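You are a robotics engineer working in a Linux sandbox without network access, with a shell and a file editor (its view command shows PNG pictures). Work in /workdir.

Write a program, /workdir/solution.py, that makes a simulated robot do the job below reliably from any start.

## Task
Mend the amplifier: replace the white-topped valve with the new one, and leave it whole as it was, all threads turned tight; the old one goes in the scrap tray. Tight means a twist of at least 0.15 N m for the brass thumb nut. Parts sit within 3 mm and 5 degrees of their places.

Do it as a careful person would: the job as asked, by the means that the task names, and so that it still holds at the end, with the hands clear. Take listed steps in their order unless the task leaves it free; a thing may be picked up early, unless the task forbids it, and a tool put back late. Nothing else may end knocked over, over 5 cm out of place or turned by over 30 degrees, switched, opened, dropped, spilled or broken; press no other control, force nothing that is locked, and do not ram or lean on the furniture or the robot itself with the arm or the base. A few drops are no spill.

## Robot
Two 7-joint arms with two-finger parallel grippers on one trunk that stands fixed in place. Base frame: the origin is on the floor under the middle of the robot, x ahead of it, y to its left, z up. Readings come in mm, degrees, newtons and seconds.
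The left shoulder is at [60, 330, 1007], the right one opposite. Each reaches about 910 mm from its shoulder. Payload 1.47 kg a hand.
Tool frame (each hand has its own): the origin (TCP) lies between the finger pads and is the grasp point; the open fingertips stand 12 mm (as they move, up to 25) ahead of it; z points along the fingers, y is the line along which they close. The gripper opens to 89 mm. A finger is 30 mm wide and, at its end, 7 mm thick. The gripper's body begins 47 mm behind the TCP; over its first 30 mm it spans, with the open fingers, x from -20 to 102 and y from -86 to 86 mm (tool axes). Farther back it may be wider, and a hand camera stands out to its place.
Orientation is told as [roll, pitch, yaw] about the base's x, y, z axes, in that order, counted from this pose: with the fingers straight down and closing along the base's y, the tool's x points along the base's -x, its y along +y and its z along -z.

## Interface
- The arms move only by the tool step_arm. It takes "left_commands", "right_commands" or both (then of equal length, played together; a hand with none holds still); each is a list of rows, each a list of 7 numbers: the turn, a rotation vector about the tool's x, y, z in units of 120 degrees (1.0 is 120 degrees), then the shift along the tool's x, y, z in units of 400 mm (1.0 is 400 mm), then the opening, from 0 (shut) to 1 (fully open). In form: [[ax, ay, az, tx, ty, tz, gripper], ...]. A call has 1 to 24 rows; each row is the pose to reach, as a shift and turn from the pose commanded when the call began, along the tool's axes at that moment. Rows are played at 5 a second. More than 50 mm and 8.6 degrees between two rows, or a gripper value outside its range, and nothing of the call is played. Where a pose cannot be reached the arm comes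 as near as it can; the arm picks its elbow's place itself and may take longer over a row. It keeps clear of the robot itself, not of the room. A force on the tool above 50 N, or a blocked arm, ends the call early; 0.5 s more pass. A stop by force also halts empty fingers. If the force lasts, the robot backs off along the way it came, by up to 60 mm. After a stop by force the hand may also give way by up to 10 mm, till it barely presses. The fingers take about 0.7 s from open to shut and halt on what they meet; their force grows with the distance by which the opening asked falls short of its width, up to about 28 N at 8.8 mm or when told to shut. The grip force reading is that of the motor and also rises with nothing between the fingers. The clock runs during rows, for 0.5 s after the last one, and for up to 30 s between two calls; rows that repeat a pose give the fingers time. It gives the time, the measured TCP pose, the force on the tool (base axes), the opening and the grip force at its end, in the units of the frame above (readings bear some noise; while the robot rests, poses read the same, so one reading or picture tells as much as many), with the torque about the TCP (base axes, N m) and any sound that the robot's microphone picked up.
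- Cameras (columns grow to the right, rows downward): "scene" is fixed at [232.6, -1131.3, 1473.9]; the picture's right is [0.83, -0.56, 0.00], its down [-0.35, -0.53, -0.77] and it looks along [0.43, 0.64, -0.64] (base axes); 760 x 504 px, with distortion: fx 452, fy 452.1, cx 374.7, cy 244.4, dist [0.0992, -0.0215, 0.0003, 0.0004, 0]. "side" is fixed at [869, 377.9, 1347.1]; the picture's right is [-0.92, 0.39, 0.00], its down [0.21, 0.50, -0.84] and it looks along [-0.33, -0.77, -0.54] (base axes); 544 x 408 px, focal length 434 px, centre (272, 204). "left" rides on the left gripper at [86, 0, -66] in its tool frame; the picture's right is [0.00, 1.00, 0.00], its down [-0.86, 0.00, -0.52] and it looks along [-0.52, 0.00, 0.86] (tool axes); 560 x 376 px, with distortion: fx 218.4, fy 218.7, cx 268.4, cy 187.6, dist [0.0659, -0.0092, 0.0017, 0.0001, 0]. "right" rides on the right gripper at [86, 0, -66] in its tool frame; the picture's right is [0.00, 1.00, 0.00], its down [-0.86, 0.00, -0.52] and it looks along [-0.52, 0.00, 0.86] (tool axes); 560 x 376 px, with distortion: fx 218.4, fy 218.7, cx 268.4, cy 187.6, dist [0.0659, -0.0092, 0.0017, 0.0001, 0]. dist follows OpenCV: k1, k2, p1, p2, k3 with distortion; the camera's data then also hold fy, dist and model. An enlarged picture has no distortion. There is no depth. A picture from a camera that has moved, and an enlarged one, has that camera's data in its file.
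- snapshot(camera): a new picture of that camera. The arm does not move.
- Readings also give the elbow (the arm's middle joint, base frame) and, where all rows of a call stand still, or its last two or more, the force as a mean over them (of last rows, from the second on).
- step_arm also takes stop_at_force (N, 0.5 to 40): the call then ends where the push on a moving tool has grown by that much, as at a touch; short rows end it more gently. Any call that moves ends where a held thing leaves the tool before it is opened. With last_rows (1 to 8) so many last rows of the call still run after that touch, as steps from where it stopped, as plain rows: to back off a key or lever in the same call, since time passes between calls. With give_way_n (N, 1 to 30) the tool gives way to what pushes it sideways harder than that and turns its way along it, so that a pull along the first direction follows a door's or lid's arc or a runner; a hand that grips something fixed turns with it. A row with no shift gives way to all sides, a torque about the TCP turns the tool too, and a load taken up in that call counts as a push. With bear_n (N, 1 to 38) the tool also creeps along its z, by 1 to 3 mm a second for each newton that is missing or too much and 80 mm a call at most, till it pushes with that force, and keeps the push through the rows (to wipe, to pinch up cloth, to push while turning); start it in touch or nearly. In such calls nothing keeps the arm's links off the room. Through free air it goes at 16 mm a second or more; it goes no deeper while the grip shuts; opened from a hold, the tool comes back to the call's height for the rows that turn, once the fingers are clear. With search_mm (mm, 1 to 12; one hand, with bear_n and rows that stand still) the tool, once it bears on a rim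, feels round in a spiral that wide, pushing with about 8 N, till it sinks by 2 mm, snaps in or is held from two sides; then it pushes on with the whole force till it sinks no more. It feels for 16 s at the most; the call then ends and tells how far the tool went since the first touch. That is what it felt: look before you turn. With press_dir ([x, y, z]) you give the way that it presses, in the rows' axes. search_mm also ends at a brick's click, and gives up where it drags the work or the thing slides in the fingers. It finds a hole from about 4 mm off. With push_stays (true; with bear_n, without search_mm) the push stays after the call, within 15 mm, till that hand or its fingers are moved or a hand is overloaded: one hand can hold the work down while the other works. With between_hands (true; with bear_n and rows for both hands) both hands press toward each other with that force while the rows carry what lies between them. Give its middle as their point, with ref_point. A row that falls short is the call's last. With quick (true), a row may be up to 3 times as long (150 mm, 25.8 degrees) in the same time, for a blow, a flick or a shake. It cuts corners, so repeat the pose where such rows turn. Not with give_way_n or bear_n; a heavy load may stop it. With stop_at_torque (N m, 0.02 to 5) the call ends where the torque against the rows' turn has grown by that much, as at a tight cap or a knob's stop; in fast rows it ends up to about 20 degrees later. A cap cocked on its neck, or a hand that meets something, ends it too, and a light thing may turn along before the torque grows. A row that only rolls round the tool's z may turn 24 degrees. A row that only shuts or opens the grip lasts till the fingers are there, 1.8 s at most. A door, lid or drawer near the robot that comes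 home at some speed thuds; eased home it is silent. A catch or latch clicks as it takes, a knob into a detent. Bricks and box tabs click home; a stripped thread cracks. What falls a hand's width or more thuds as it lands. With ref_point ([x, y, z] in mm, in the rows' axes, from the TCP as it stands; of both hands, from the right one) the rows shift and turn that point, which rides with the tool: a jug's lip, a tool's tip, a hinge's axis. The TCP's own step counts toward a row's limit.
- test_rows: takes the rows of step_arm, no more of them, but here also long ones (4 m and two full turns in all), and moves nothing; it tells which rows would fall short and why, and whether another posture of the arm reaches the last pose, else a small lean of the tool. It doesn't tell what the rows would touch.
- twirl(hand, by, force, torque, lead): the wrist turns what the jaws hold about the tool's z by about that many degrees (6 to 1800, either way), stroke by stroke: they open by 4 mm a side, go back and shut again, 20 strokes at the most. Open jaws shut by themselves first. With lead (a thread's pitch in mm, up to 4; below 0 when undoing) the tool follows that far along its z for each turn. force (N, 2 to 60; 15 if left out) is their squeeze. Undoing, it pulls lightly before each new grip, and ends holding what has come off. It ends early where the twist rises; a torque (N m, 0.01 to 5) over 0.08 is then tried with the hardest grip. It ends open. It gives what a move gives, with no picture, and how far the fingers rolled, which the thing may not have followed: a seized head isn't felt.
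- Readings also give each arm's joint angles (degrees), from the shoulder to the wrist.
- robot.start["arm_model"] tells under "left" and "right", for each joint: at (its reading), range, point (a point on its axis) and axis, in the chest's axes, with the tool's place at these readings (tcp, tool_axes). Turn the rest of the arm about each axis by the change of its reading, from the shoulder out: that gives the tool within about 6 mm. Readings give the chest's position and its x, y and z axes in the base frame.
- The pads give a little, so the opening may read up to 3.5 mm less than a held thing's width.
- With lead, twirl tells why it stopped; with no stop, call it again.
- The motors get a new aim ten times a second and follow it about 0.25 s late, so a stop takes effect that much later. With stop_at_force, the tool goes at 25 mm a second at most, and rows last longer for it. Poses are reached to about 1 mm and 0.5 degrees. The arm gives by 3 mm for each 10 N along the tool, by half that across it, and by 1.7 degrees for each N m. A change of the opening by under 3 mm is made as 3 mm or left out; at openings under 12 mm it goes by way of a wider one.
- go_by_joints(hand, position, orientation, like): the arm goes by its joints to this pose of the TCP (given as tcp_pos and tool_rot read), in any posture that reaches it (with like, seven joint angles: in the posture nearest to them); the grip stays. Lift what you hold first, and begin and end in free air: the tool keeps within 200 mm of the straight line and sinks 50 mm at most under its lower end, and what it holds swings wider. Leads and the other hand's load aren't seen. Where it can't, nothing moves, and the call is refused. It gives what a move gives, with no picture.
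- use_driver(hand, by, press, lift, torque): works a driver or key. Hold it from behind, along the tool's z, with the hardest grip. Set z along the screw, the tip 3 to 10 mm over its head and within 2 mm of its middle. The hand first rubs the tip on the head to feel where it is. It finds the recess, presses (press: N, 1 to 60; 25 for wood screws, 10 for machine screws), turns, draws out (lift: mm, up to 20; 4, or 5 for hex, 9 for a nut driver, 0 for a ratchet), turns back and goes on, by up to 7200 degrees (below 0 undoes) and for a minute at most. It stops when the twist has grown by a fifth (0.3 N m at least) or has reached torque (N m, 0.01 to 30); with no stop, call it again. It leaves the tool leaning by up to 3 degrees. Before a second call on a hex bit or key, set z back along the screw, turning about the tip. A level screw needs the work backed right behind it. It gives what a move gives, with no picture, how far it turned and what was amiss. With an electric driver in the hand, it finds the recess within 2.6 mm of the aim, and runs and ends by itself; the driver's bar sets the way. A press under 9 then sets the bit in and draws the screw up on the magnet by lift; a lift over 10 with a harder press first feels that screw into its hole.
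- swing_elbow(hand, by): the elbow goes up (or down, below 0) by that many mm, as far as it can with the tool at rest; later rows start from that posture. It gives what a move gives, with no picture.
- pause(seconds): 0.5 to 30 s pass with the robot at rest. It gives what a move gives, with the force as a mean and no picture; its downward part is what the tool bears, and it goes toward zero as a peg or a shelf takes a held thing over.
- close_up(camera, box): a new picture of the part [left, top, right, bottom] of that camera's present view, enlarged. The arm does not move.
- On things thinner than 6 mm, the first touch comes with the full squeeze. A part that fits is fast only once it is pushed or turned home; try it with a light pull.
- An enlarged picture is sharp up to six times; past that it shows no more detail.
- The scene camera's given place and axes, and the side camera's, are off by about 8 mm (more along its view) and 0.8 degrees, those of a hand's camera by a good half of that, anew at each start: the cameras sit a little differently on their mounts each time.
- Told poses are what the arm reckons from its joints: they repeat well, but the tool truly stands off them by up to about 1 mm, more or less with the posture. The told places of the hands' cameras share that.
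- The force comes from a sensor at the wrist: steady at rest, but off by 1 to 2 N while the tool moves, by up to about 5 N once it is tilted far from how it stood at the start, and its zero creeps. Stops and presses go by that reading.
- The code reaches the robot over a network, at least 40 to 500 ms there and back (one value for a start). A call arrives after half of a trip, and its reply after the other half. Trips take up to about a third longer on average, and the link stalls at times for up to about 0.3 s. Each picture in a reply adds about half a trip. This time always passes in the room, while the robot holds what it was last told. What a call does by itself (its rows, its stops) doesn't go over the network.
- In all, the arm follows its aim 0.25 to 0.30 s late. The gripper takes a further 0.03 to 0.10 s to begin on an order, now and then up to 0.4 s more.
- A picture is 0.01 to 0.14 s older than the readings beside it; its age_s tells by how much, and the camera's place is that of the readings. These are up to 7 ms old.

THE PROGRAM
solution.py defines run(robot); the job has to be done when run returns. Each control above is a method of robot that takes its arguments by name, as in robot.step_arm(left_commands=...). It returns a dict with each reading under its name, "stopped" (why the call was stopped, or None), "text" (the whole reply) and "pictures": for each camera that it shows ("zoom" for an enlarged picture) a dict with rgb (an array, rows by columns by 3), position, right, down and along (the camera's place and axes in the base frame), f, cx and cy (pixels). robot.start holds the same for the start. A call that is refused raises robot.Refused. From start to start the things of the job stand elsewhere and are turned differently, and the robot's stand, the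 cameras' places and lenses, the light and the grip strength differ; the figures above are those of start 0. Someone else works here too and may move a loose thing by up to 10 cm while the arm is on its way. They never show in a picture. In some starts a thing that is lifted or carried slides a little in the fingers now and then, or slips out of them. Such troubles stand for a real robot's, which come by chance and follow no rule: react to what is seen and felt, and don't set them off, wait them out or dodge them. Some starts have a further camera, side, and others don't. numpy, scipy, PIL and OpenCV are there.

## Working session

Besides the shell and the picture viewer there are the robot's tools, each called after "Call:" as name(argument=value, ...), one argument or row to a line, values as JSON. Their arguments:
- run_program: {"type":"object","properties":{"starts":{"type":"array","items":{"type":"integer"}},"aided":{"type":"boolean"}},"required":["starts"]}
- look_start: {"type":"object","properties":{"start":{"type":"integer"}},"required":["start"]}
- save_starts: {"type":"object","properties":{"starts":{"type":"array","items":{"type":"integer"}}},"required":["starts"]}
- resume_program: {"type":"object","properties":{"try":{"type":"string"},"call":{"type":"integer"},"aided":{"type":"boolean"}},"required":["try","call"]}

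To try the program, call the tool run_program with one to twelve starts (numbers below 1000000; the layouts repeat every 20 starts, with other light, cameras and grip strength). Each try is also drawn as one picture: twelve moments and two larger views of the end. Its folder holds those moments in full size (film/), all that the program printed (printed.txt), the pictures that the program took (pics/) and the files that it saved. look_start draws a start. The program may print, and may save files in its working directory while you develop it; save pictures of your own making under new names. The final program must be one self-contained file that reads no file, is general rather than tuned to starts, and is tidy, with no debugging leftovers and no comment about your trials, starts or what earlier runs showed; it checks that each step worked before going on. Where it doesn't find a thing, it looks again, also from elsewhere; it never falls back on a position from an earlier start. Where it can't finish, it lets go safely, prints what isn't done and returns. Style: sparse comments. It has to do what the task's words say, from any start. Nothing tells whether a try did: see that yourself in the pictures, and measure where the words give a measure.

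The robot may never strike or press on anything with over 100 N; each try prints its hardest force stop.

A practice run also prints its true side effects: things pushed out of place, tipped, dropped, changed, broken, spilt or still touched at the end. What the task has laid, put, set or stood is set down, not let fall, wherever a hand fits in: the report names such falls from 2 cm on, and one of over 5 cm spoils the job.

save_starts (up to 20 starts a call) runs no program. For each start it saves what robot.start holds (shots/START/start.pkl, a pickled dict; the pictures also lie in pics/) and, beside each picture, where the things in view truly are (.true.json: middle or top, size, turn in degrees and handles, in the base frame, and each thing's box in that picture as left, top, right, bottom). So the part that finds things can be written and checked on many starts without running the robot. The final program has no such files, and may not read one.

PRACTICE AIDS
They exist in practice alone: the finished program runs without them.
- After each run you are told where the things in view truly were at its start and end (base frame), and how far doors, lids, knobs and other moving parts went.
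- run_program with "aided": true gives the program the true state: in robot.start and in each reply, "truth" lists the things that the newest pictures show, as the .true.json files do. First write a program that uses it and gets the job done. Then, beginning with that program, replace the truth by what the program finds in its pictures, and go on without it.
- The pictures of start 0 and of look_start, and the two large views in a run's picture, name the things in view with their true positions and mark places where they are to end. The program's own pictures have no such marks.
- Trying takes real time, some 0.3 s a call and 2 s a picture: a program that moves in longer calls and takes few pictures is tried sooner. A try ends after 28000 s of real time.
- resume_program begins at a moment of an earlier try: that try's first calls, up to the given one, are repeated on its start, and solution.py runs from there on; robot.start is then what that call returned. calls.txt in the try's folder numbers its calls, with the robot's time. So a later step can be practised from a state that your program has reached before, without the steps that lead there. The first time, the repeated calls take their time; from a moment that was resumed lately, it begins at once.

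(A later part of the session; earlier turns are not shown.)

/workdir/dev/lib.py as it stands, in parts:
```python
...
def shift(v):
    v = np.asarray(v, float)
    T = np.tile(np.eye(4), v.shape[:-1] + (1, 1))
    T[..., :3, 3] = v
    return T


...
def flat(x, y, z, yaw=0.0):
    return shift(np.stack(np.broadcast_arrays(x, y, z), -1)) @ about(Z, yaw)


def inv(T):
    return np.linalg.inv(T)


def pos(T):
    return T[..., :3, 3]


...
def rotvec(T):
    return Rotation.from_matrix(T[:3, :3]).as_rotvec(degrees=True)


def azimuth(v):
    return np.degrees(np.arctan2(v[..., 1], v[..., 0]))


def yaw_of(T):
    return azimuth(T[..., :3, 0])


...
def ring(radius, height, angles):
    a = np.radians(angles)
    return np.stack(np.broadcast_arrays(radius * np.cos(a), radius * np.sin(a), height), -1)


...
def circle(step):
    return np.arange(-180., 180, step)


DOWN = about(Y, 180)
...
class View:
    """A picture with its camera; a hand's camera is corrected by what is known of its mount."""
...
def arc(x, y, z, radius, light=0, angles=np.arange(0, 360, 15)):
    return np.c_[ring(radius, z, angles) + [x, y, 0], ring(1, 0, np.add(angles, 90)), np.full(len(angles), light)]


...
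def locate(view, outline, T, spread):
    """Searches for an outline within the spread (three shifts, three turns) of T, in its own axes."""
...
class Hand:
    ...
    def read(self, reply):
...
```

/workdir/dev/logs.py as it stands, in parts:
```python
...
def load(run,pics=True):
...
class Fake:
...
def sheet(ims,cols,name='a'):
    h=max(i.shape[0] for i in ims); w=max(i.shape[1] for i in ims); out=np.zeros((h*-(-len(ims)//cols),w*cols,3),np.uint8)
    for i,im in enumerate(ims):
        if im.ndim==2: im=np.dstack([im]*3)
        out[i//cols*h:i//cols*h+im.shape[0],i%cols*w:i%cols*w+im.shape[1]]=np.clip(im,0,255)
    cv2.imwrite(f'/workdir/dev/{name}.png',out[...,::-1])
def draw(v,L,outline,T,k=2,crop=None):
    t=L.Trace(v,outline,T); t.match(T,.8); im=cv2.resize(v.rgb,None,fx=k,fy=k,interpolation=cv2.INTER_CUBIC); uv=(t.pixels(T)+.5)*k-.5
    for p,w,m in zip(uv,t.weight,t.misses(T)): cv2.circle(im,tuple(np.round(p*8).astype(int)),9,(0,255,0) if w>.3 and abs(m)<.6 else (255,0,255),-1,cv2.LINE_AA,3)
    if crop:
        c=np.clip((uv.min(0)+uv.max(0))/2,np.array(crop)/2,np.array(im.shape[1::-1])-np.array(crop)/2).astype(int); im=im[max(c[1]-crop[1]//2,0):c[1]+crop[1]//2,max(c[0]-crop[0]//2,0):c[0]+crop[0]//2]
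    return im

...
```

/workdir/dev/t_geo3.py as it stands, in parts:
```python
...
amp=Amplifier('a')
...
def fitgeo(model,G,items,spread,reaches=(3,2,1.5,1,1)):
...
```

View /workdir/runs/012_start4/film.png

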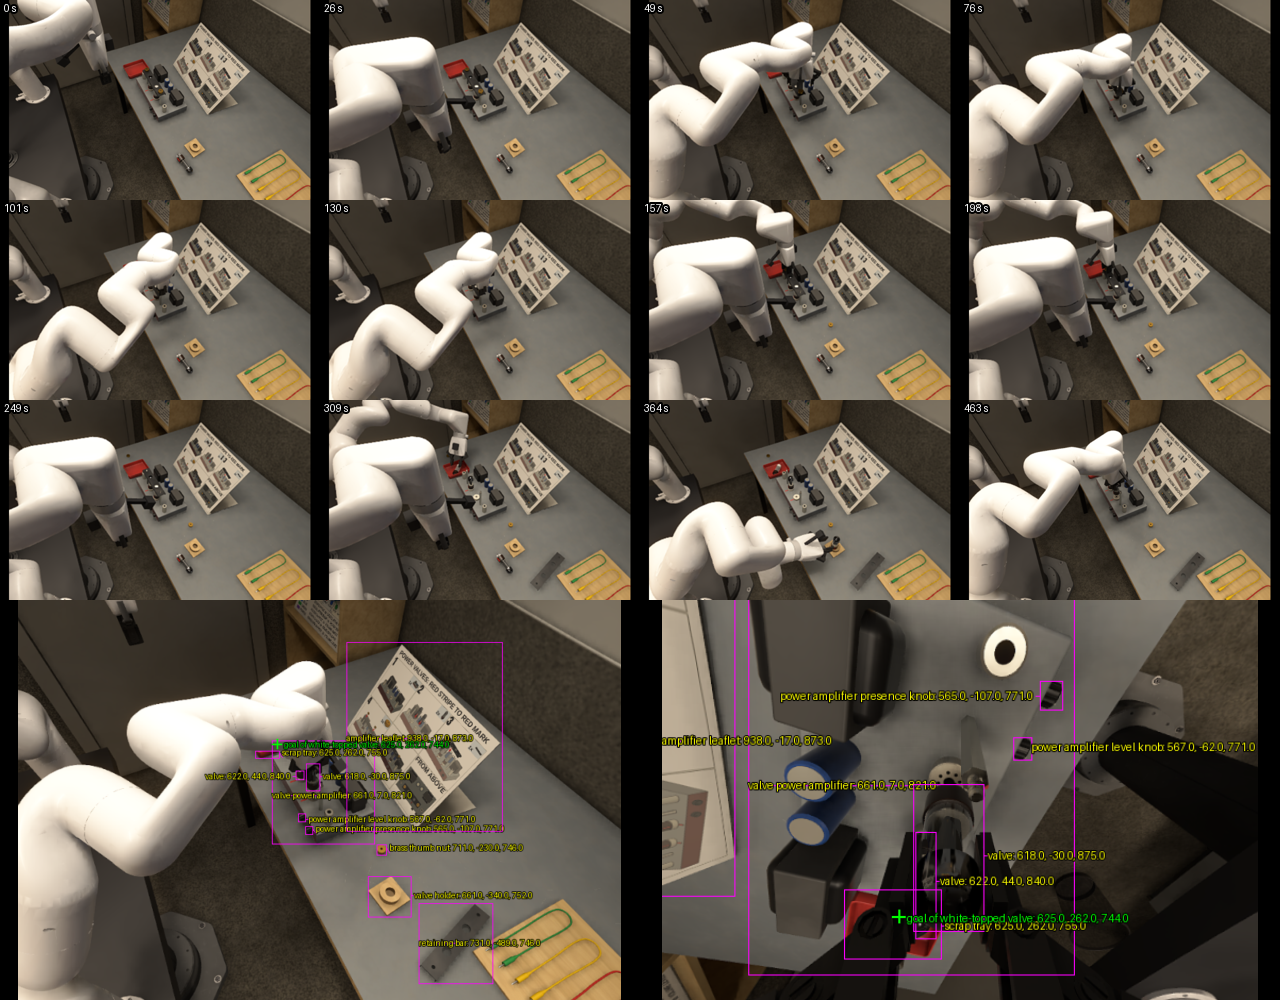

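```bash
cd /workdir; cut -c1-260 runs/012_start4/trace.txt | sed -n '/^205 /,/^221 /p'; cat > dev/t_q.py <<'E'
import sys; sys.path.insert(0,'dev')
from logs import *; import lib as L; from lib import *
np.set_printoptions(precision=2,suppress=True,linewidth=170)
for run in sys.argv[1:]:
  P={};c=0
  for n,name,k,o,st,tag in load(run,False):
    for h in('left','right'):
        if h+'_tcp_pos' not in o: continue
        T=shift(o[h+'_tcp_pos']); T[:3,:3]=Rotation.from_euler('xyz',o[h+'_tool_rot'],degrees=True).as_matrix()@DOWN[:3,:3]
        if h+'_commands' in k and not o['stopped'] and ('settle' in st or 'set_jaws' in st or 'glide' in st) and c<26:
            r=np.array(k[h+'_commands'][-1]); D=inv(P[h])@T; c+=1
            print(n,st[3][:6],r[3:6]*400,pos(D),'|',r[:3]*120,rotvec(D),'| err',pos(D)-r[3:6]*400,np.array(o[h+'_joint angles'])[[1,3,6]])
        P[h]=T
E
python dev/t_q.py 012_start4 012_start3 | cut -c1-190
```

```text
205 390 step_ r set_jaws<take<fetch<plug_in<guarded<attempt [654.7 -340.4 832.0] [-0.3 -0.4 165.8] F [0.5 -0.4 0.3] T [0.03 0.08 0.01] o 28.6  
206 391 step_ r lift<fetch<plug_in<guarded<attempt [654.6 -340.4 877.3] [0.2 -0.3 165.8] F [0.5 -0.5 -0.7] T [0.05 0.06 0.0] o 28.6  
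207 394 go_by r by_joints<detour<travel<carry<plug_in<guarded<attempt [620.6 -27.3 1026.7] [-0.3 0.1 106.3] F [0.5 -0.5 -0.4] T [0.06 0.06 -0.01] o 28.6  
208 396 step_ r glide<travel<carry<plug_in<guarded [620.8 -26.9 916.5] [-0.5 -0.5 105.8] F [0.3 -0.4 -1.0] T [0.05 0.04 -0.01] o 28.6  
# held new valve err [-1.   2.   0.3] yaw -92.0/-93.0 tilt 0.3/1
210 397 step_ r glide<seat<plug_in<guarded<attempt [620.8 -27.5 892.0] [-0.5 -0.6 105.8] F [0.1 -0.5 -0.4] T [0.06 -0.01 -0.01] o 28.6  
211 398 step_ r glide<settle<seat<plug_in<guarded<attempt [620.7 -27.5 891.9] [-0.6 0.1 106.3] F [-0.1 -0.1 -0.7] T [0.0 -0.02 0.0] o 28.6  
212 399 step_ r glide<settle<seat<plug_in<guarded<attempt [621.0 -27.6 890.5] [-0.2 -0.2 105.8] F [0.2 0.0 -0.5] T [-0.01 0.01 0.01] o 28.6  
213 400 step_ r glide<settle<seat<plug_in<guarded<attempt [620.6 -27.5 891.3] [-0.5 0.1 106.3] F [0.5 -0.3 -0.8] T [0.03 0.08 0.0] o 28.6  
214 401 step_ r seat<plug_in<guarded<attempt [620.6 -27.1 884.8] [-0.5 0.1 106.3] F [-0.5 0.2 -0.6] T [0.08 0.06 0.0] o 28.6 {'stop_at_force': 5} stopped in row 5 (right hand): the force on the tool changed by as much as was asked; the commanded pose now lies 
215 419 step_ r seat<plug_in<guarded<attempt<_run_code [619.9 -25.8 877.6] [0.2 0.8 104.7] F [2.5 -2.9 5.5] T [-0.16 -0.15 0.0] o 28.6 {'bear_n': 6, 'search_mm': 3, 'press_dir': [-0.001745328365898186, 0.008726522207103675, 0.9999604000354535]} the right tool 
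216 421 step_ r plug_in<guarded<attempt<_run_code [619.5 -23.9 876.9] [0.2 0.6 105.8] F [-1.9 -4.1 16.9] T [-0.31 0.17 -0.01] o 28.6 {'stop_at_force': 36} 
217 422 step_ r plug_in<guarded<attempt<_run_code [619.2 -24.0 876.8] [0.0 0.5 105.8] F [1.6 -2.1 10.6] T [-0.16 0.0 0.0] o 28.6  
218 423 step_ r holds_fast<plug_in<guarded<attempt [618.8 -24.3 876.6] [-0.2 0.4 105.8] F [4.1 -0.8 3.4] T [0.01 -0.24 0.0] o 28.6 {'stop_at_force': 5} 
# SETBACK the new valve did not snap into its socket
219 424 step_ r glide<recover<attempt<_run_code [616.0 -22.9 902.8] [0.7 0.1 105.9] F [0.5 -0.6 -1.0] T [0.07 0.06 -0.01] o 28.6  
# route new valve 0.6 ('right', 'lean 0', array([ 0., -0., 32.]), 'goal', array([621., -28., 840.]), 'tilt 0') 0.0s
220 425 step_ r glide<travel<carry<plug_in<guarded [621.3 -28.2 916.1] [0.1 0.1 105.9] F [0.4 -0.5 -1.0] T [0.07 0.06 -0.01] o 28.6  
# held new valve err [-0.8  2.3  0.9] yaw -91.9/-94.0 tilt 0.6/1
222 426 step_ r glide<seat<plug_in<guarded<attempt [620.7 -27.0 892.4] [-0.9 -0.3 106.5] F [0.3 -0.2 -0.2] T [0.02 0.06 -0.01] o 28.6  
223 428 step_ r glide<settle<seat<plug_in<guarded<attempt [621.3 -27.0 890.9] [-0.2 -0.2 106.0] F [0.3 -0.5 -0.5] T [0.07 0.03 0.0] o 28.6  
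224 428 step_ r glide<settle<seat<plug_in<guarded<attempt [620.0 -27.8 890.6] [-0.2 -0.2 106.0] F [0.3 -0.3 -0.6] T [0.03 0.03 0.0] o 28.6  
225 429 step_ r glide<settle<seat<plug_in<guarded<attempt [621.1 -27.5 891.7] [-0.9 -0.3 106.0] F [0.3 -0.8 -0.8] T [0.1 0.04 0.0] o 28.6  
226 431 step_ r seat<plug_in<guarded<attempt [622.0 -27.0 885.8] [-0.9 -0.3 106.0] F [0.6 -0.7 -0.1] T [0.07 0.11 0.0] o 28.6 {'stop_at_force': 5} stopped in row 5 (right hand): the force on the tool changed by as much as was asked; the commanded pose now lies
227 436 step_ r seat<plug_in<guarded<attempt<_run_code [617.8 -28.5 878.9] [-1.6 -1.0 106.0] F [1.1 0.2 0.3] T [0.07 0.02 -0.02] o 28.6 {'bear_n': 6, 'search_mm': 3, 'press_dir': [0.0052359638314197, 0.015707101999801378, 0.9998629264201788]} the right tool we
228 438 step_ r plug_in<guarded<attempt<_run_code [618.4 -28.3 878.0] [-1.3 -0.9 106.0] F [-4.3 -2.7 12.9] T [-0.18 0.41 -0.02] o 28.6 {'stop_at_force': 36} 
229 439 step_ r plug_in<guarded<attempt<_run_code [618.4 -28.3 878.0] [-1.3 -1.0 106.0] F [-2.4 -1.7 8.0] T [-0.1 0.29 -0.01] o 28.6  
230 441 step_ r holds_fast<plug_in<guarded<attempt [618.2 -28.5 878.0] [-1.5 -1.0 106.0] F [0.5 0.0 0.5] T [-0.01 0.08 -0.02] o 28.6 {'stop_at_force': 5} 
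# SETBACK the new valve did not snap into its socket
231 442 step_ r glide<recover<attempt<_run_code [617.3 -28.8 908.3] [-1.5 -1.0 106.0] F [0.1 -0.3 -1.0] T [0.04 0.02 -0.01] o 28.6  
# route new valve 0.6 ('right', 'lean 0', array([ 0., -0., 32.]), 'goal', array([621., -28., 840.]), 'tilt 0') 0.0s
232 443 step_ r glide<travel<carry<plug_in<guarded [621.0 -27.6 917.3] [-0.9 -0.3 106.0] F [0.6 -0.7 -1.1] T [0.09 0.08 0.0] o 28.6  
# held new valve err [-0.6  1.3  1.1] yaw -91.8/-94.0 tilt 0.5/2
234 445 step_ r glide<seat<plug_in<guarded<attempt [620.8 -27.3 891.1] [-0.3 -0.3 106.0] F [0.4 -0.7 -0.4] T [0.1 0.05 0.01] o 28.6  
235 446 step_ r seat<plug_in<guarded<attempt [619.8 -26.9 883.6] [0.0 -0.3 106.0] F [-1.2 -0.4 -0.6] T [0.08 0.18 -0.01] o 28.6 {'stop_at_force': 5} stopped in row 5 (right hand): the force on the tool changed by as much as was asked; the commanded pose now li
236 457 step_ r seat<plug_in<guarded<attempt<_run_code [615.7 -28.2 878.5] [-2.8 0.1 105.9] F [0.3 0.0 -0.5] T [0.06 0.03 -0.03] o 28.6 {'bear_n': 6, 'search_mm': 3, 'press_dir': [0.005235963831419703, -0.0, 0.999986292247427]} the right tool went since the fi
237 459 step_ r plug_in<guarded<attempt<_run_code [616.2 -27.7 877.4] [-2.7 0.3 105.9] F [-4.2 -2.6 11.8] T [-0.18 0.35 -0.03] o 28.6 {'stop_at_force': 36} 
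238 460 step_ r plug_in<guarded<attempt<_run_code [616.2 -27.7 877.4] [-2.7 0.2 105.9] F [-2.4 -1.6 6.9] T [-0.12 0.27 -0.03] o 28.6  
239 462 step_ r holds_fast<plug_in<guarded<attempt [616.0 -27.8 877.4] [-2.8 0.2 105.9] F [0.5 0.1 0.0] T [-0.02 0.06 -0.03] o 28.6 {'stop_at_force': 5} 
# SETBACK the new valve did not snap into its socket
240 463 step_ r glide<recover<attempt<_run_code [615.4 -28.5 907.0] [-2.8 0.2 105.9] F [0.4 -0.6 -1.1] T [0.07 0.05 -0.01] o 28.6  
2 f [0. 0. 0.] [0. 0. 0.] | [0. 0. 0.] [0. 0. 0.] | err [0. 0. 0.] [ -41.6  117.7 -132.7]
12 f [0. 0. 0.] [0. 0. 0.] | [0. 0. 0.] [0.  0.  0.1] | err [-0.  0. -0.] [-33.6 117.4  -0.4]
22 unscre [0. 0. 0.] [0. 0. 0.] | [ 0. -0. -0.] [-0.   0.  -0.1] | err [0. 0. 0.] [ 29.2  78.3 145.4]
24 take [0.23 0.38 4.8 ] [-0.42 -0.33  4.1 ] | [0.1  0.2  0.15] [-0.   0.5  0. ] | err [-0.65 -0.7  -0.7 ] [ 29.7  78.2 145.6]
25 take [ 0.43  0.63 40.7 ] [ 1.05  1.03 41.31] | [ 0.1  -0.3   0.15] [ 0.4 -0.5  0.5] | err [0.62 0.39 0.6 ] [ 30.2  84.3 146.1]
26 settle [-0.63 -0.39 -0.6 ] [-1.08 -0.97 -0.19] | [-0.3   0.2  -0.35] [-0.5 -0.  -0.5] | err [-0.46 -0.58  0.4 ] [ 30.8  83.3 145.3]
27 settle [ 0.45  0.59 -0.4 ] [ 0.93  0.95 -1.3 ] | [0.2  0.2  0.15] [0.1 0.5 0. ] | err [ 0.48  0.37 -0.9 ] [ 30.8  83.1 145.5]
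28 settle [-0.49 -0.36  0.9 ] [-1.24  0.29  0.99] | [ 0.1  -0.3   0.15] [ 0.4 -0.2  0.5] | err [-0.75  0.65  0.1 ] [ 30.7  83.5 146.2]
29 unscre [-0. -0.  0.] [ 0.25 -1.1   0.11] | [-0. -0. -0.] [-0.1 -0.2  0.1] | err [ 0.25 -1.1   0.11] [ 30.6  83.7 146. ]
33 unscre [-0. -0.  0.] [0.1  0.53 0.4 ] | [0. 0. 0.] [ 0.   0.1 -0.7] | err [0.1  0.53 0.4 ] [ 30.9  82.9 145.3]
37 unscre [-0. -0.  0.] [-0.09 -0.53  0.4 ] | [0. 0. 0.] [ 0.1 -0.  -0.2] | err [-0.09 -0.53  0.4 ] [ 30.3  83.8 145.6]
41 unscre [-0. -0.  0.] [-0.27 -0.06  0.4 ] | [0. 0. 0.] [ 0.1  0.1 -0.2] | err [-0.27 -0.06  0.4 ] [ 30.3  83.6 145.5]
45 unscre [-0. -0.  0.] [ 0.01 -0.36 -0.1 ] | [0. 0. 0.] [-0.  -0.1 -0.1] | err [ 0.01 -0.36 -0.1 ] [ 30.5  83.2 145.7]
49 unscre [-0. -0.  0.] [-0.07 -0.67  0.3 ] | [0. 0. 0.] [ 0.1 -0.1 -0.1] | err [-0.07 -0.67  0.3 ] [ 30.2  83.5 146.1]
53 unscre [-0. -0.  0.] [-0.32  0.43  0.1 ] | [0. 0. 0.] [-0.  -0.  -0.1] | err [-0.32  0.43  0.1 ] [ 30.3  83.2 145.1]
58 unscre [-0. -0.  0.] [-0.08  0.05 -0.1 ] | [0. 0. 0.] [ 0.  -0.1  0. ] | err [-0.08  0.05 -0.1 ] [ 30.3  83.1 145.9]
62 detour [ -0.12   0.12 -70.  ] [  0.17   0.07 -69.7 ] | [ 0.  0. -0.] [ 0.1  0.  -0. ] | err [ 0.3  -0.05  0.3 ] [  36.2   66.2 -132.4]
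64 lay [ 0.35  0.4  28.8 ] [ 0.85  0.47 27.8 ] | [-0.1 -0.   0. ] [ 0.   0.1 -0.1] | err [ 0.49  0.07 -1.  ] [48.8 75.7 54. ]
66 f [ 0. -0.  0.] [0.  0.  0.1] | [-0. -0. -0.] [-0. -0. -0.] | err [0.  0.  0.1] [50.5 75.7 54. ]
67 let_go [ -0.   0. -45.] [ -0.43   0.35 -44.8 ] | [-0. -0. -0.] [-0. -0. -0.] | err [-0.43  0.35  0.2 ] [46.4 75.1 53.9]
70 unscre [0. 0. 0.] [-0.12  0.08  0.  ] | [ 0.  0. -0.] [-0.   0.  -0.1] | err [-0.12  0.08  0.  ] [  28.9   78.7 -145.8]
72 take [0.69 0.11 4.7 ] [ 0.65 -0.8   4.3 ] | [ 0.1  -0.    0.15] [ 0. -0.  0.] | err [-0.04 -0.92 -0.4 ] [  29.    79.4 -145.7]
73 take [ 0.04  0.85 40.4 ] [ 0.39  1.12 40.9 ] | [ 0.1  -0.    0.15] [ 0.  -0.   0.5] | err [0.35 0.27 0.5 ] [  30.2   84.4 -146.1]
74 settle [-0.36 -0.27 -0.5 ] [-1.18 -0.81 -1.3 ] | [ 0.1   0.   -0.35] [ 0.5  0.3 -0.5] | err [-0.82 -0.54 -0.8 ] [  30.4   83.8 -145.9]
75 settle [0.81 0.56 0.8 ] [0.8  1.17 1.5 ] | [-0.4  -0.3   0.15] [-0.4 -0.3  0. ] | err [-0.02  0.62  0.7 ] [  30.1   84.4 -145.6]
76 settle [ 0.01 -0.61 -0.7 ] [ 0.75 -0.78 -1.2 ] | [0.   0.   0.15] [-0.3 -0.2  0.4] | err [ 0.74 -0.17 -0.5 ] [  30.    84.4 -145.6]
2 f [0. 0. 0.] [-0.1  0.   0.1] | [-0.  0. -0.] [-0.  0. -0.] | err [-0.1  0.   0.1] [ -41.2  111.6 -137.3]
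12 unscre [0. 0. 0.] [-0.05  0.08  0.1 ] | [-0. -0.  0.] [-0. -0.  0.] | err [-0.05  0.08  0.1 ] [ 21.1  90.4 146.1]
14 take [-0.35  0.45  4.7 ] [-0.12  1.1   4.9 ] | [ 0.1   0.1  -0.08] [ 0.2  0.4 -0.1] | err [0.22 0.65 0.2 ] [ 21.4  90.8 146.5]
15 take [-0.43 -0.58 39.8 ] [-0.16 -1.1  39.7 ] | [-0.1  -0.3   0.02] [-0.3 -0.4  0.1] | err [ 0.27 -0.51 -0.1 ] [ 23.1  94.9 145.9]
16 settle [-0.27  0.51  0.1 ] [-1.02  0.28 -0.1 ] | [ 0.2   0.1  -0.08] [ 0.1 -0.  -0. ] | err [-0.75 -0.23 -0.2 ] [ 23.2  94.8 146. ]
17 settle [0.75 0.23 0.2 ] [ 1.75  0.07 -0.  ] | [ 0.1   0.1  -0.08] [ 0.4  0.1 -0.4] | err [ 0.99 -0.16 -0.2 ] [ 22.8  95.4 145.9]
18 settle [-0.99  0.15  0.2 ] [-1.69  0.92  0.2 ] | [-0.3   0.    0.32] [-0.1  0.   0.4] | err [-0.7   0.76 -0.  ] [ 23.1  95.1 146.4]
19 unscre [0. 0. 0.] [-0.03 -0.86  0.1 ] | [0. 0. 0.] [0.1 0.  0.1] | err [-0.03 -0.86  0.1 ] [ 23.1  95.1 146.5]
23 unscre [ 0. -0.  0.] [ 1.25 -0.26 -0.2 ] | [-0.  0.  0.] [-0. -0. -0.] | err [ 1.25 -0.26 -0.2 ] [ 23.   95.  146.6]
27 unscre [ 0. -0.  0.] [0.01 0.36 0.3 ] | [-0.  0.  0.] [-0.1  0.1  0. ] | err [0.01 0.36 0.3 ] [ 22.8  95.2 146.3]
31 unscre [ 0. -0.  0.] [ 0.02 -0.22  0.2 ] | [-0.  0.  0.] [ 0.   0.1 -0.1] | err [ 0.02 -0.22  0.2 ] [ 23.1  94.5 147. ]
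35 unscre [ 0. -0.  0.] [-0.44 -0.05  0.2 ] | [-0.  0.  0.] [ 0.  -0.  -0.1] | err [-0.44 -0.05  0.2 ] [ 22.9  94.7 146.5]
39 unscre [ 0. -0.  0.] [-0.05  0.08  1.3 ] | [-0.  0.  0.] [-0.1  0.1 -0.1] | err [-0.05  0.08  1.3 ] [ 23.1  94.3 146.1]
43 unscre [ 0. -0.  0.] [-0.33 -0.22  0.2 ] | [-0.  0.  0.] [-0. -0. -0.] | err [-0.33 -0.22  0.2 ] [ 22.7  94.8 145.9]
48 unscre [ 0. -0.  0.] [-0.23 -0.75 -0.2 ] | [-0.  0.  0.] [ 0.1  0.  -0.1] | err [-0.23 -0.75 -0.2 ] [ 22.8  94.4 146. ]
52 detour [  0.     0.12 -35.  ] [  0.33  -0.3  -35.  ] | [-0. -0. -0.] [ 0.1 -0.  -0. ] | err [ 0.33 -0.43 -0.  ] [  25.8   85.7 -137.6]
54 lay [ 0.19  0.19 28.9 ] [ 0.4  0.4 27.7] | [-0.1  0.1 -0. ] [-0.   0.2 -0.1] | err [ 0.21  0.21 -1.2 ] [56.7 61.5 31.6]
56 f [ 0. -0. -0.] [ 0.07  0.07 -0.  ] | [-0. -0. -0.] [-0. -0. -0.] | err [ 0.07  0.07 -0.  ] [58.4 61.3 31.5]
57 let_go [ -0.   0. -45.] [ -0.92   0.27 -44.4 ] | [-0. -0. -0.] [-0.1  0.  -0. ] | err [-0.92  0.27  0.6 ] [54.7 60.5 31.5]
58 detour [  0.   0. -70.] [ -0.14  -0.71 -69.9 ] | [0. 0. 0.] [0.1 0.  0. ] | err [-0.14 -0.71  0.1 ] [51.3 54.9 31.4]
60 unscre [0. 0. 0.] [-0.29  0.12 -0.1 ] | [ 0. -0.  0.] [ 0.  -0.  -0.1] | err [-0.29  0.12 -0.1 ] [ 27.8  80.5 145.8]
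62 take [-0.4   0.09  5.1 ] [ 0.21 -0.04  5.  ] | [-0.2  -0.1   0.12] [-0.5 -0.   0.5] | err [ 0.61 -0.13 -0.1 ] [ 28.2  80.6 146. ]
63 take [-0.68 -0.07 40.1 ] [-1.33 -0.44 40.3 ] | [ 0.3  -0.1  -0.38] [ 0.4 -0.5 -0.5] | err [-0.65 -0.37  0.2 ] [ 29.2  85.8 145.4]
64 settle [ 0.65  0.37 -0.21] [ 0.64  0.9  -0.41] | [-0.1   0.4   0.12] [ 0.1  0.5 -0. ] | err [-0.01  0.53 -0.2 ] [ 29.4  85.5 145.8]
65 settle [ 0.01 -0.53  0.2 ] [-0.41 -1.1  -0.4 ] | [-0.2  -0.1   0.12] [-0.5  0.  -0.1] | err [-0.42 -0.57 -0.6 ] [ 29.8  84.7 145.4]
66 settle [0.42 0.56 0.6 ] [0.55 1.1  1.41] | [ 0.3  -0.1   0.22] [ 0.5 -0.   0.6] | err [0.13 0.54 0.8 ] [ 29.4  85.6 146.2]
```

```bash
cd /workdir; python - <<'E'
import sys; sys.path.insert(0,'dev')
from logs import *
for n,name,k,o,st,tag in load('012_start4',False):
    if n in(55,214,215,227,216,179,180) and 'text' in o:
        print(n,[l for l in o['text'].split('\n') if not l.startswith(('left_','right_','chest','clock','truth'))],'STOPPED:',o['stopped'], [x for x in o if not x.startswith(('left_','right_'))])
E
grep -v "regrip\|twist<unscrew\|settle" runs/012_start3/trace.txt | cut -c1-200 | grep -A14 "old valve in" ; grep "^# " runs/012_start3/trace.txt | cut -c1-200 | head -20
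```

```text
55 ["right joints allow a turn about the tool's z of: [330.0, -50.0]", "stopped in row 4 (right hand): the force on the tool changed by as much as was asked; the commanded pose now lies on the row's line, as far along as the tool got"] STOPPED: stopped in row 4 (right hand): the force on the tool changed by as much as was asked; the commanded pose now lies on the row's line, as far along as the tool got ['stopped', 'text', 'clock', "right joints allow a turn about the tool's z of", 'chest position', 'chest axes', 'stopped in row 4 (right hand)', 'truth', 'pictures']
180 [] STOPPED: None ['stopped', 'text', 'clock', 'chest position', 'chest axes', 'truth', 'pictures']
214 ["right joints allow a turn about the tool's z of: [80.0, -300.0]", "stopped in row 5 (right hand): the force on the tool changed by as much as was asked; the commanded pose now lies on the row's line, as far along as the tool got"] STOPPED: stopped in row 5 (right hand): the force on the tool changed by as much as was asked; the commanded pose now lies on the row's line, as far along as the tool got ['stopped', 'text', 'clock', "right joints allow a turn about the tool's z of", 'chest position', 'chest axes', 'stopped in row 5 (right hand)', 'truth', 'pictures']
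215 ["right joints allow a turn about the tool's z of: [80.0, -300.0]", 'the right tool went since the first touch: [-0.3, 0.9, -6.9]'] STOPPED: None ['stopped', 'text', 'clock', "right joints allow a turn about the tool's z of", 'the right tool went since the first touch', 'chest position', 'chest axes', 'truth', 'pictures']
216 ["right joints allow a turn about the tool's z of: [80.0, -300.0]"] STOPPED: None ['stopped', 'text', 'clock', "right joints allow a turn about the tool's z of", 'chest position', 'chest axes', 'truth', 'pictures']
227 ["right joints allow a turn about the tool's z of: [80.0, -300.0]", 'the right tool went since the first touch: [-3.5, -1.4, -6.8]', 'stopped in row 2 (right hand): it sank and bears again, or is held from two sides; the commanded pose is now the measured one'] STOPPED: stopped in row 2 (right hand): it sank and bears again, or is held from two sides; the commanded pose is now the measured one ['stopped', 'text', 'clock', "right joints allow a turn about the tool's z of", 'the right tool went since the first touch', 'chest position', 'chest axes', 'stopped in row 2 (right hand)', 'truth', 'pictures']
# ===== put the old valve in the scrap tray
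121 250 go_by r by_joints<detour<travel<park<use<find<scrap<guarded [349.9 -329.9 1147.4] [-0.1 0.2 179.9] F [-0.1 0.1 0.2] T [-0.01 -0.01 -0.01] o 58.5  
122 251 step_ l set_jaws<calibrate<use<find<scrap<guarded [350.3 330.1 1147.0] [0.0 -0.2 179.9] F [0.2 0.2 -0.1] T [-0.02 0.04 -0.01] o 88.8  
123 254 go_by l by_joints<detour<travel<face<calibrate<use<find [619.3 -225.7 968.2] [-29.3 17.3 74.6] F [0.2 0.1 0.3] T [0.02 0.06 -0.04] o 88.8  
125 256 step_ l glide<travel<face<calibrate<use [635.8 -220.3 975.2] [-11.3 34.4 121.5] F [0.0 -0.4 0.4] T [0.07 0.05 0.0] o 88.8  
127 257 step_ l glide<travel<face<calibrate<use [653.1 -201.4 974.7] [11.5 33.9 153.1] F [-0.3 0.5 0.2] T [-0.03 -0.02 -0.02] o 88.8  
129 260 step_ l glide<travel<face<calibrate<use [657.1 -185.8 968.2] [29.7 17.9 -160.0] F [0.4 0.4 0.5] T [0.0 0.08 -0.04] o 88.8  
# SETBACK the amplifier was not recognised
131 265 step_ l set_jaws<recover<attempt<_run_code<_run_module_as_main [657.1 -185.9 968.3] [29.7 17.9 -160.1] F [0.3 0.5 0.5] T [-0.02 0.07 -0.04] o 88.8  
132 266 step_ l glide<recover<attempt<_run_code [644.2 -174.1 993.0] [29.6 17.9 -160.1] F [0.3 0.7 0.1] T [-0.06 0.05 -0.06] o 88.8  
133 267 step_ l set_jaws<calibrate<use<find<scrap<guarded [644.4 -174.4 993.5] [29.7 17.9 -160.1] F [0.3 0.6 0.3] T [-0.04 0.05 -0.05] o 88.8  
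134 269 go_by l by_joints<detour<travel<face<calibrate<use<find [699.5 -247.8 954.8] [-35.7 36.6 88.8] F [0.2 0.4 0.8] T [0.04 0.09 -0.04] o 88.8  
137 272 go_by l by_joints<detour<travel<face<calibrate<use<find [726.3 -216.7 955.4] [35.8 36.5 -170.2] F [0.2 1.2 0.9] T [-0.04 0.09 -0.1] o 88.8  
# SETBACK the amplifier was not recognised
140 277 step_ l set_jaws<recover<attempt<_run_code<_run_module_as_main [726.1 -217.0 955.3] [35.7 36.5 -170.4] F [0.2 0.6 0.6] T [0.0 0.06 -0.05] o 88.8  
# ===== find the amplifier
# cal right [-2.49 -0.07  6.1 ] [0.08 0.05 0.06] err [ 0.3 -0.4  0. ] yaw -92.6/-93.0 tilt 0.0/0 4.4s
# ===== take off the first nut
# strokes right lean 0 (np.float64(36.0), np.float64(332.0)) 0.3s
# fit first nut reach 7 sup 0.73 moved [0.2 0.4 0. ] err [ 0.7 -0.  -0.5] yaw -56.6/-93.0 tilt 0.0/0 0.0s
# route first nut 2.1 ('right', 'lean 0', array([ 0., -0., 27.]), 'goal', array([ 730., -490.,  740.]), 'tilt 0') 0.1s
# held first nut err [-1.   1.2 -0.6] yaw 45.0/-81.0 tilt 0.1/0
# let go ('first nut', 'err [-2.   1.   0.5] yaw 45.0/-81.0 tilt 0.0/0')
# ===== take off the second nut
# strokes right lean 0 (np.float64(412.0), np.float64(704.0)) 0.3s
# fit second nut reach 7 sup 0.69 moved [0.2 0.6 0. ] err [ 0.2 -0.1 -0.5] yaw -40.6/-93.0 tilt 0.0/0 0.1s
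# route second nut 1.7 ('right', 'lean 0', array([ 0., -0., 26.]), 'goal', array([650.,  10., 740.]), 'tilt 0') 0.0s
# held second nut err [-0.1 -0.5  0.3] yaw 135.0/-115.0 tilt 0.0/0
# let go ('second nut', 'err [ 0.  -1.   0.5] yaw 135.0/-114.0 tilt 0.0/0')
# ===== take off the bar
# route bar 10.0 ('right', 'lean 0', array([-0., -0., 14.]), 'goal', array([ 630., -730.,  752.]), 'tilt 0') 0.1s
# fit bar reach 7 sup 0.83 moved [0.  0.3 0. ] err [ 0.3 -0.3  0. ] yaw -92.6/-93.0 tilt 0.0/0 0.3s
# held bar err [-0.  -0.3 -0.5] yaw -180.0/180.0 tilt 0.1/0
# let go ('bar', 'err [ 0. -1.  0.] yaw -180.0/180.0 tilt 0.0/0')
# ===== put the old valve in the scrap tray
```

```bash
cd /workdir; cat >> dev/logs.py <<'E'

def full(run,L):
    """views with calibrated cameras frozen, fits and states attached"""
    H={h:Fake(L) for h in('left','right')}; out=[]; truth=None; amp=None; fits=[]
    for n,name,k,o,st,tag in load(run):
        if name=='cal': H[o['hand']].camera=o['camera']; H[o['hand']].calibrated=True; amp=o['amp']
        if name=='fit' and out: out[-1].fits.append(o)
        if name=='state': state=o
        for h in H:
            if h+'_tcp_pos' in o:
                T=L.shift(o[h+'_tcp_pos']); T[:3,:3]=L.Rotation.from_euler('xyz',o[h+'_tool_rot'],degrees=True).as_matrix()@L.DOWN[:3,:3]; H[h].pose=T; H[h].opening=o[h+'_opening']; H[h].name=h
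        truth=o.get('truth') or truth
        for c,p in o['pictures'].items():
            cam=k.get('camera',c); v=L.View(p,H.get(cam)); v.n,v.cam,v.kind,v.stack,v.tag,v.truth,v.amp,v.fits=n,cam,c,st,tag,truth,amp,[]
            v.tcp=H[cam].pose if cam in H else None
            out.append(v)
    return out
E
cat > dev/t_v.py <<'E'
import sys; sys.path.insert(0,'dev')
from logs import *; import lib as L; from lib import *
V=full('012_start4',L); ims=[]
for v in V:
    if v.n in(209,143,153,171,183,199):
        ims.append(draw(v,L,{'old valve':Valve,'new valve':Valve,'scrap tray':Tray,'valve holder':Holder}[v.fits[-1]['thing']]('').outline,v.fits[-1]['pose'],1) if v.fits else v.rgb)
V=full('012_start3',L); ims+=[v.rgb for v in V if v.n in(124,126,128)]
sheet([cv2.resize(i,(560,376),interpolation=cv2.INTER_AREA) for i in ims],3)
E
python dev/t_v.py
```

```text
(no output)
```

View /workdir/dev/a.png

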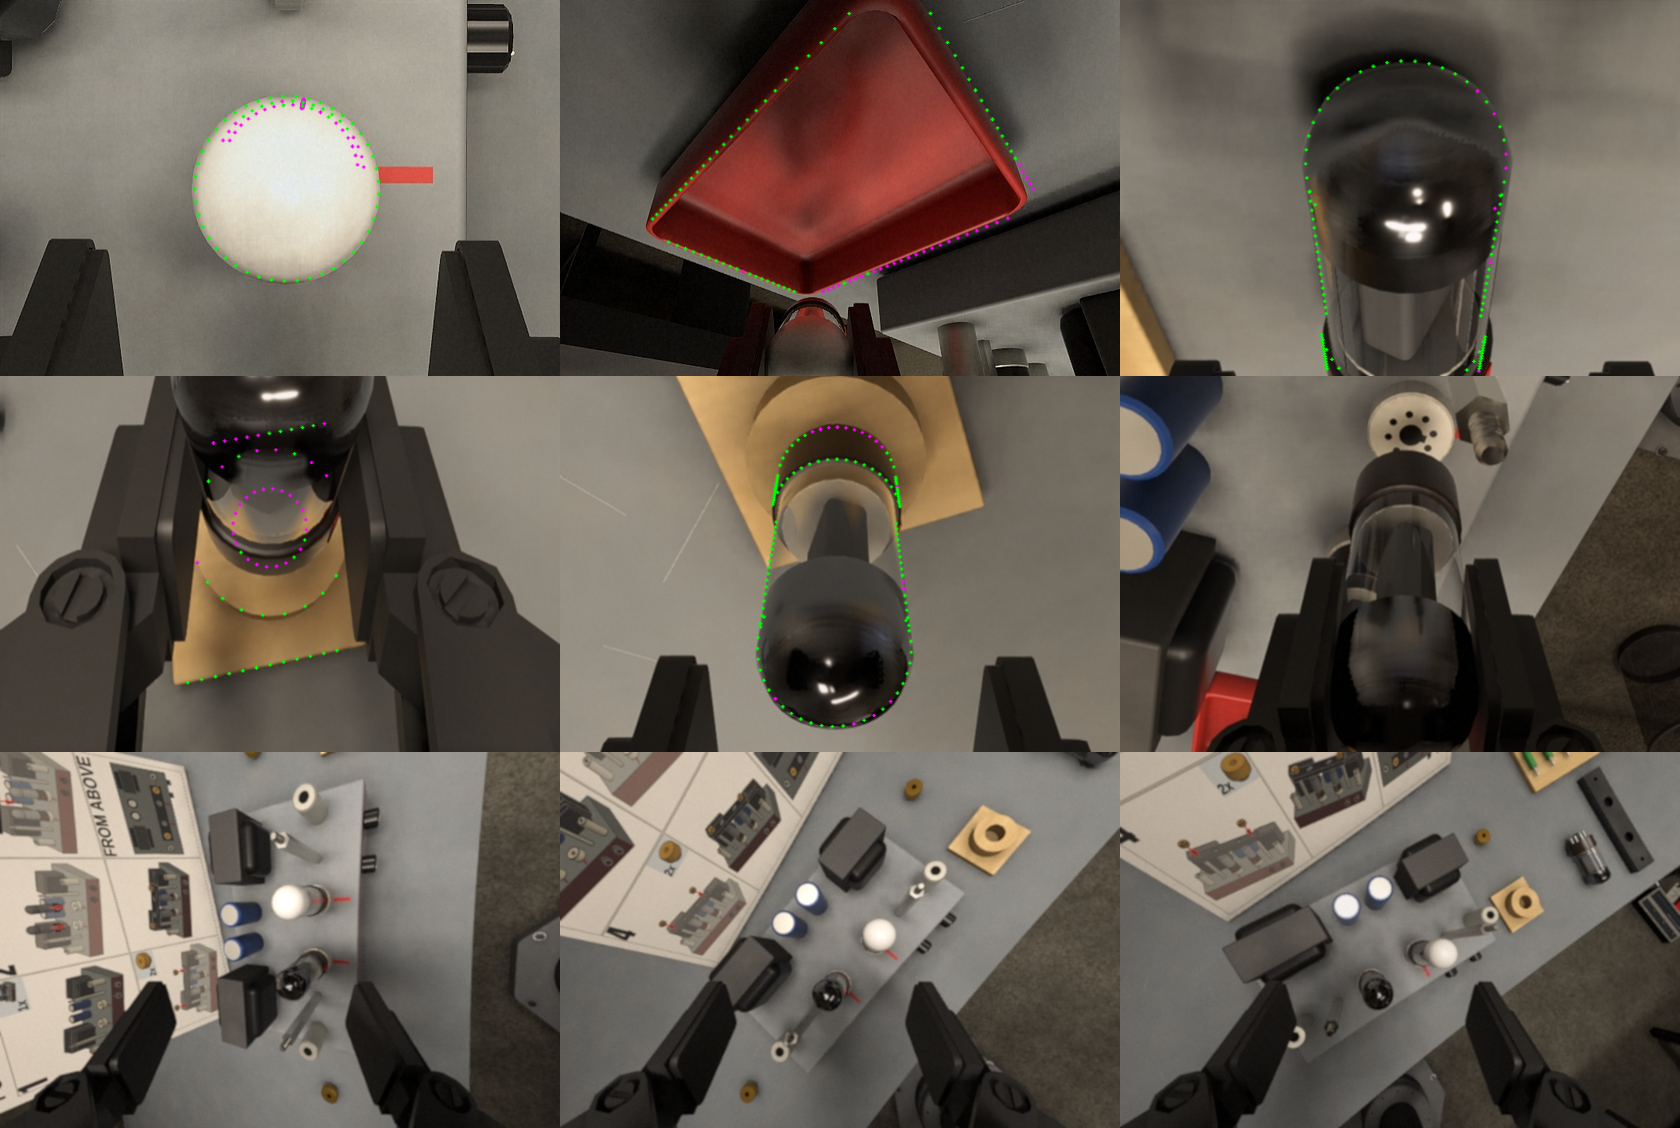

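```bash
cd /workdir; cat > dev/ed.py <<'E'
import glob
def sub(key,a,b,n=1):
    f=glob.glob(f'/workdir/src/{key}*')[0] if '/' not in key else key
    s=open(f).read(); assert a in s,(f,a); open(f,'w').write(s.replace(a,b,n))
def cut(key,a,b,new):
    f=glob.glob(f'/workdir/src/{key}*')[0] if '/' not in key else key
    s=open(f).read(); i=s.index(a); j=s.index(b,i+1) if b else len(s); open(f,'w').write(s[:i]+new+s[j:])
E
cat > dev/t_v.py <<'E'
import sys; sys.path.insert(0,'dev')
from logs import *; import lib as L; from lib import *
from t_geo3 import fitgeo
V=[v for v in full('012_start4',L) if v.n in(209,221,233)]
for v in V: v.clear[:]=1
m=lambda g,e:np.vstack([arc(0,0,64,g[0],1,azimuth(e)+np.arange(-100,101,10)),arc(0,0,64,g[1],-1,np.arange(45,320,20))]+[arc(*ring(g[2],64,a),g[3],-1,circle(60)) for a in circle(45)+22.5])
it=[[v,locate(v,lambda e:m([15,4.3,8.7,1.4],e),v.amp@flat(40,36,0),(4,4,0,0,0,0))[0]] for v in V]
G=fitgeo(m,[15,4.3,8.7,1.4],it,(3,3,0,0,0,2),(1.5,1,.7,.5))
for v,T in it: print(pos(T)-pos(v.amp@flat(40,36,0)),yaw_of(T)-yaw_of(v.amp))
sheet([draw(v,L,lambda e:m(G,e),T,3,(500,400)) for v,T in it[:2]],2)
E
python dev/t_v.py
```

```text
[16.39  4.45  8.73  1.28] [0.8  0.58 0.81]
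[-1.57 -0.64  0.  ] -0.29547036182478337
[-1.63 -0.76  0.  ] -0.3132139854676268
[-1.8  -0.96  0.  ] -0.17944135085190283
```

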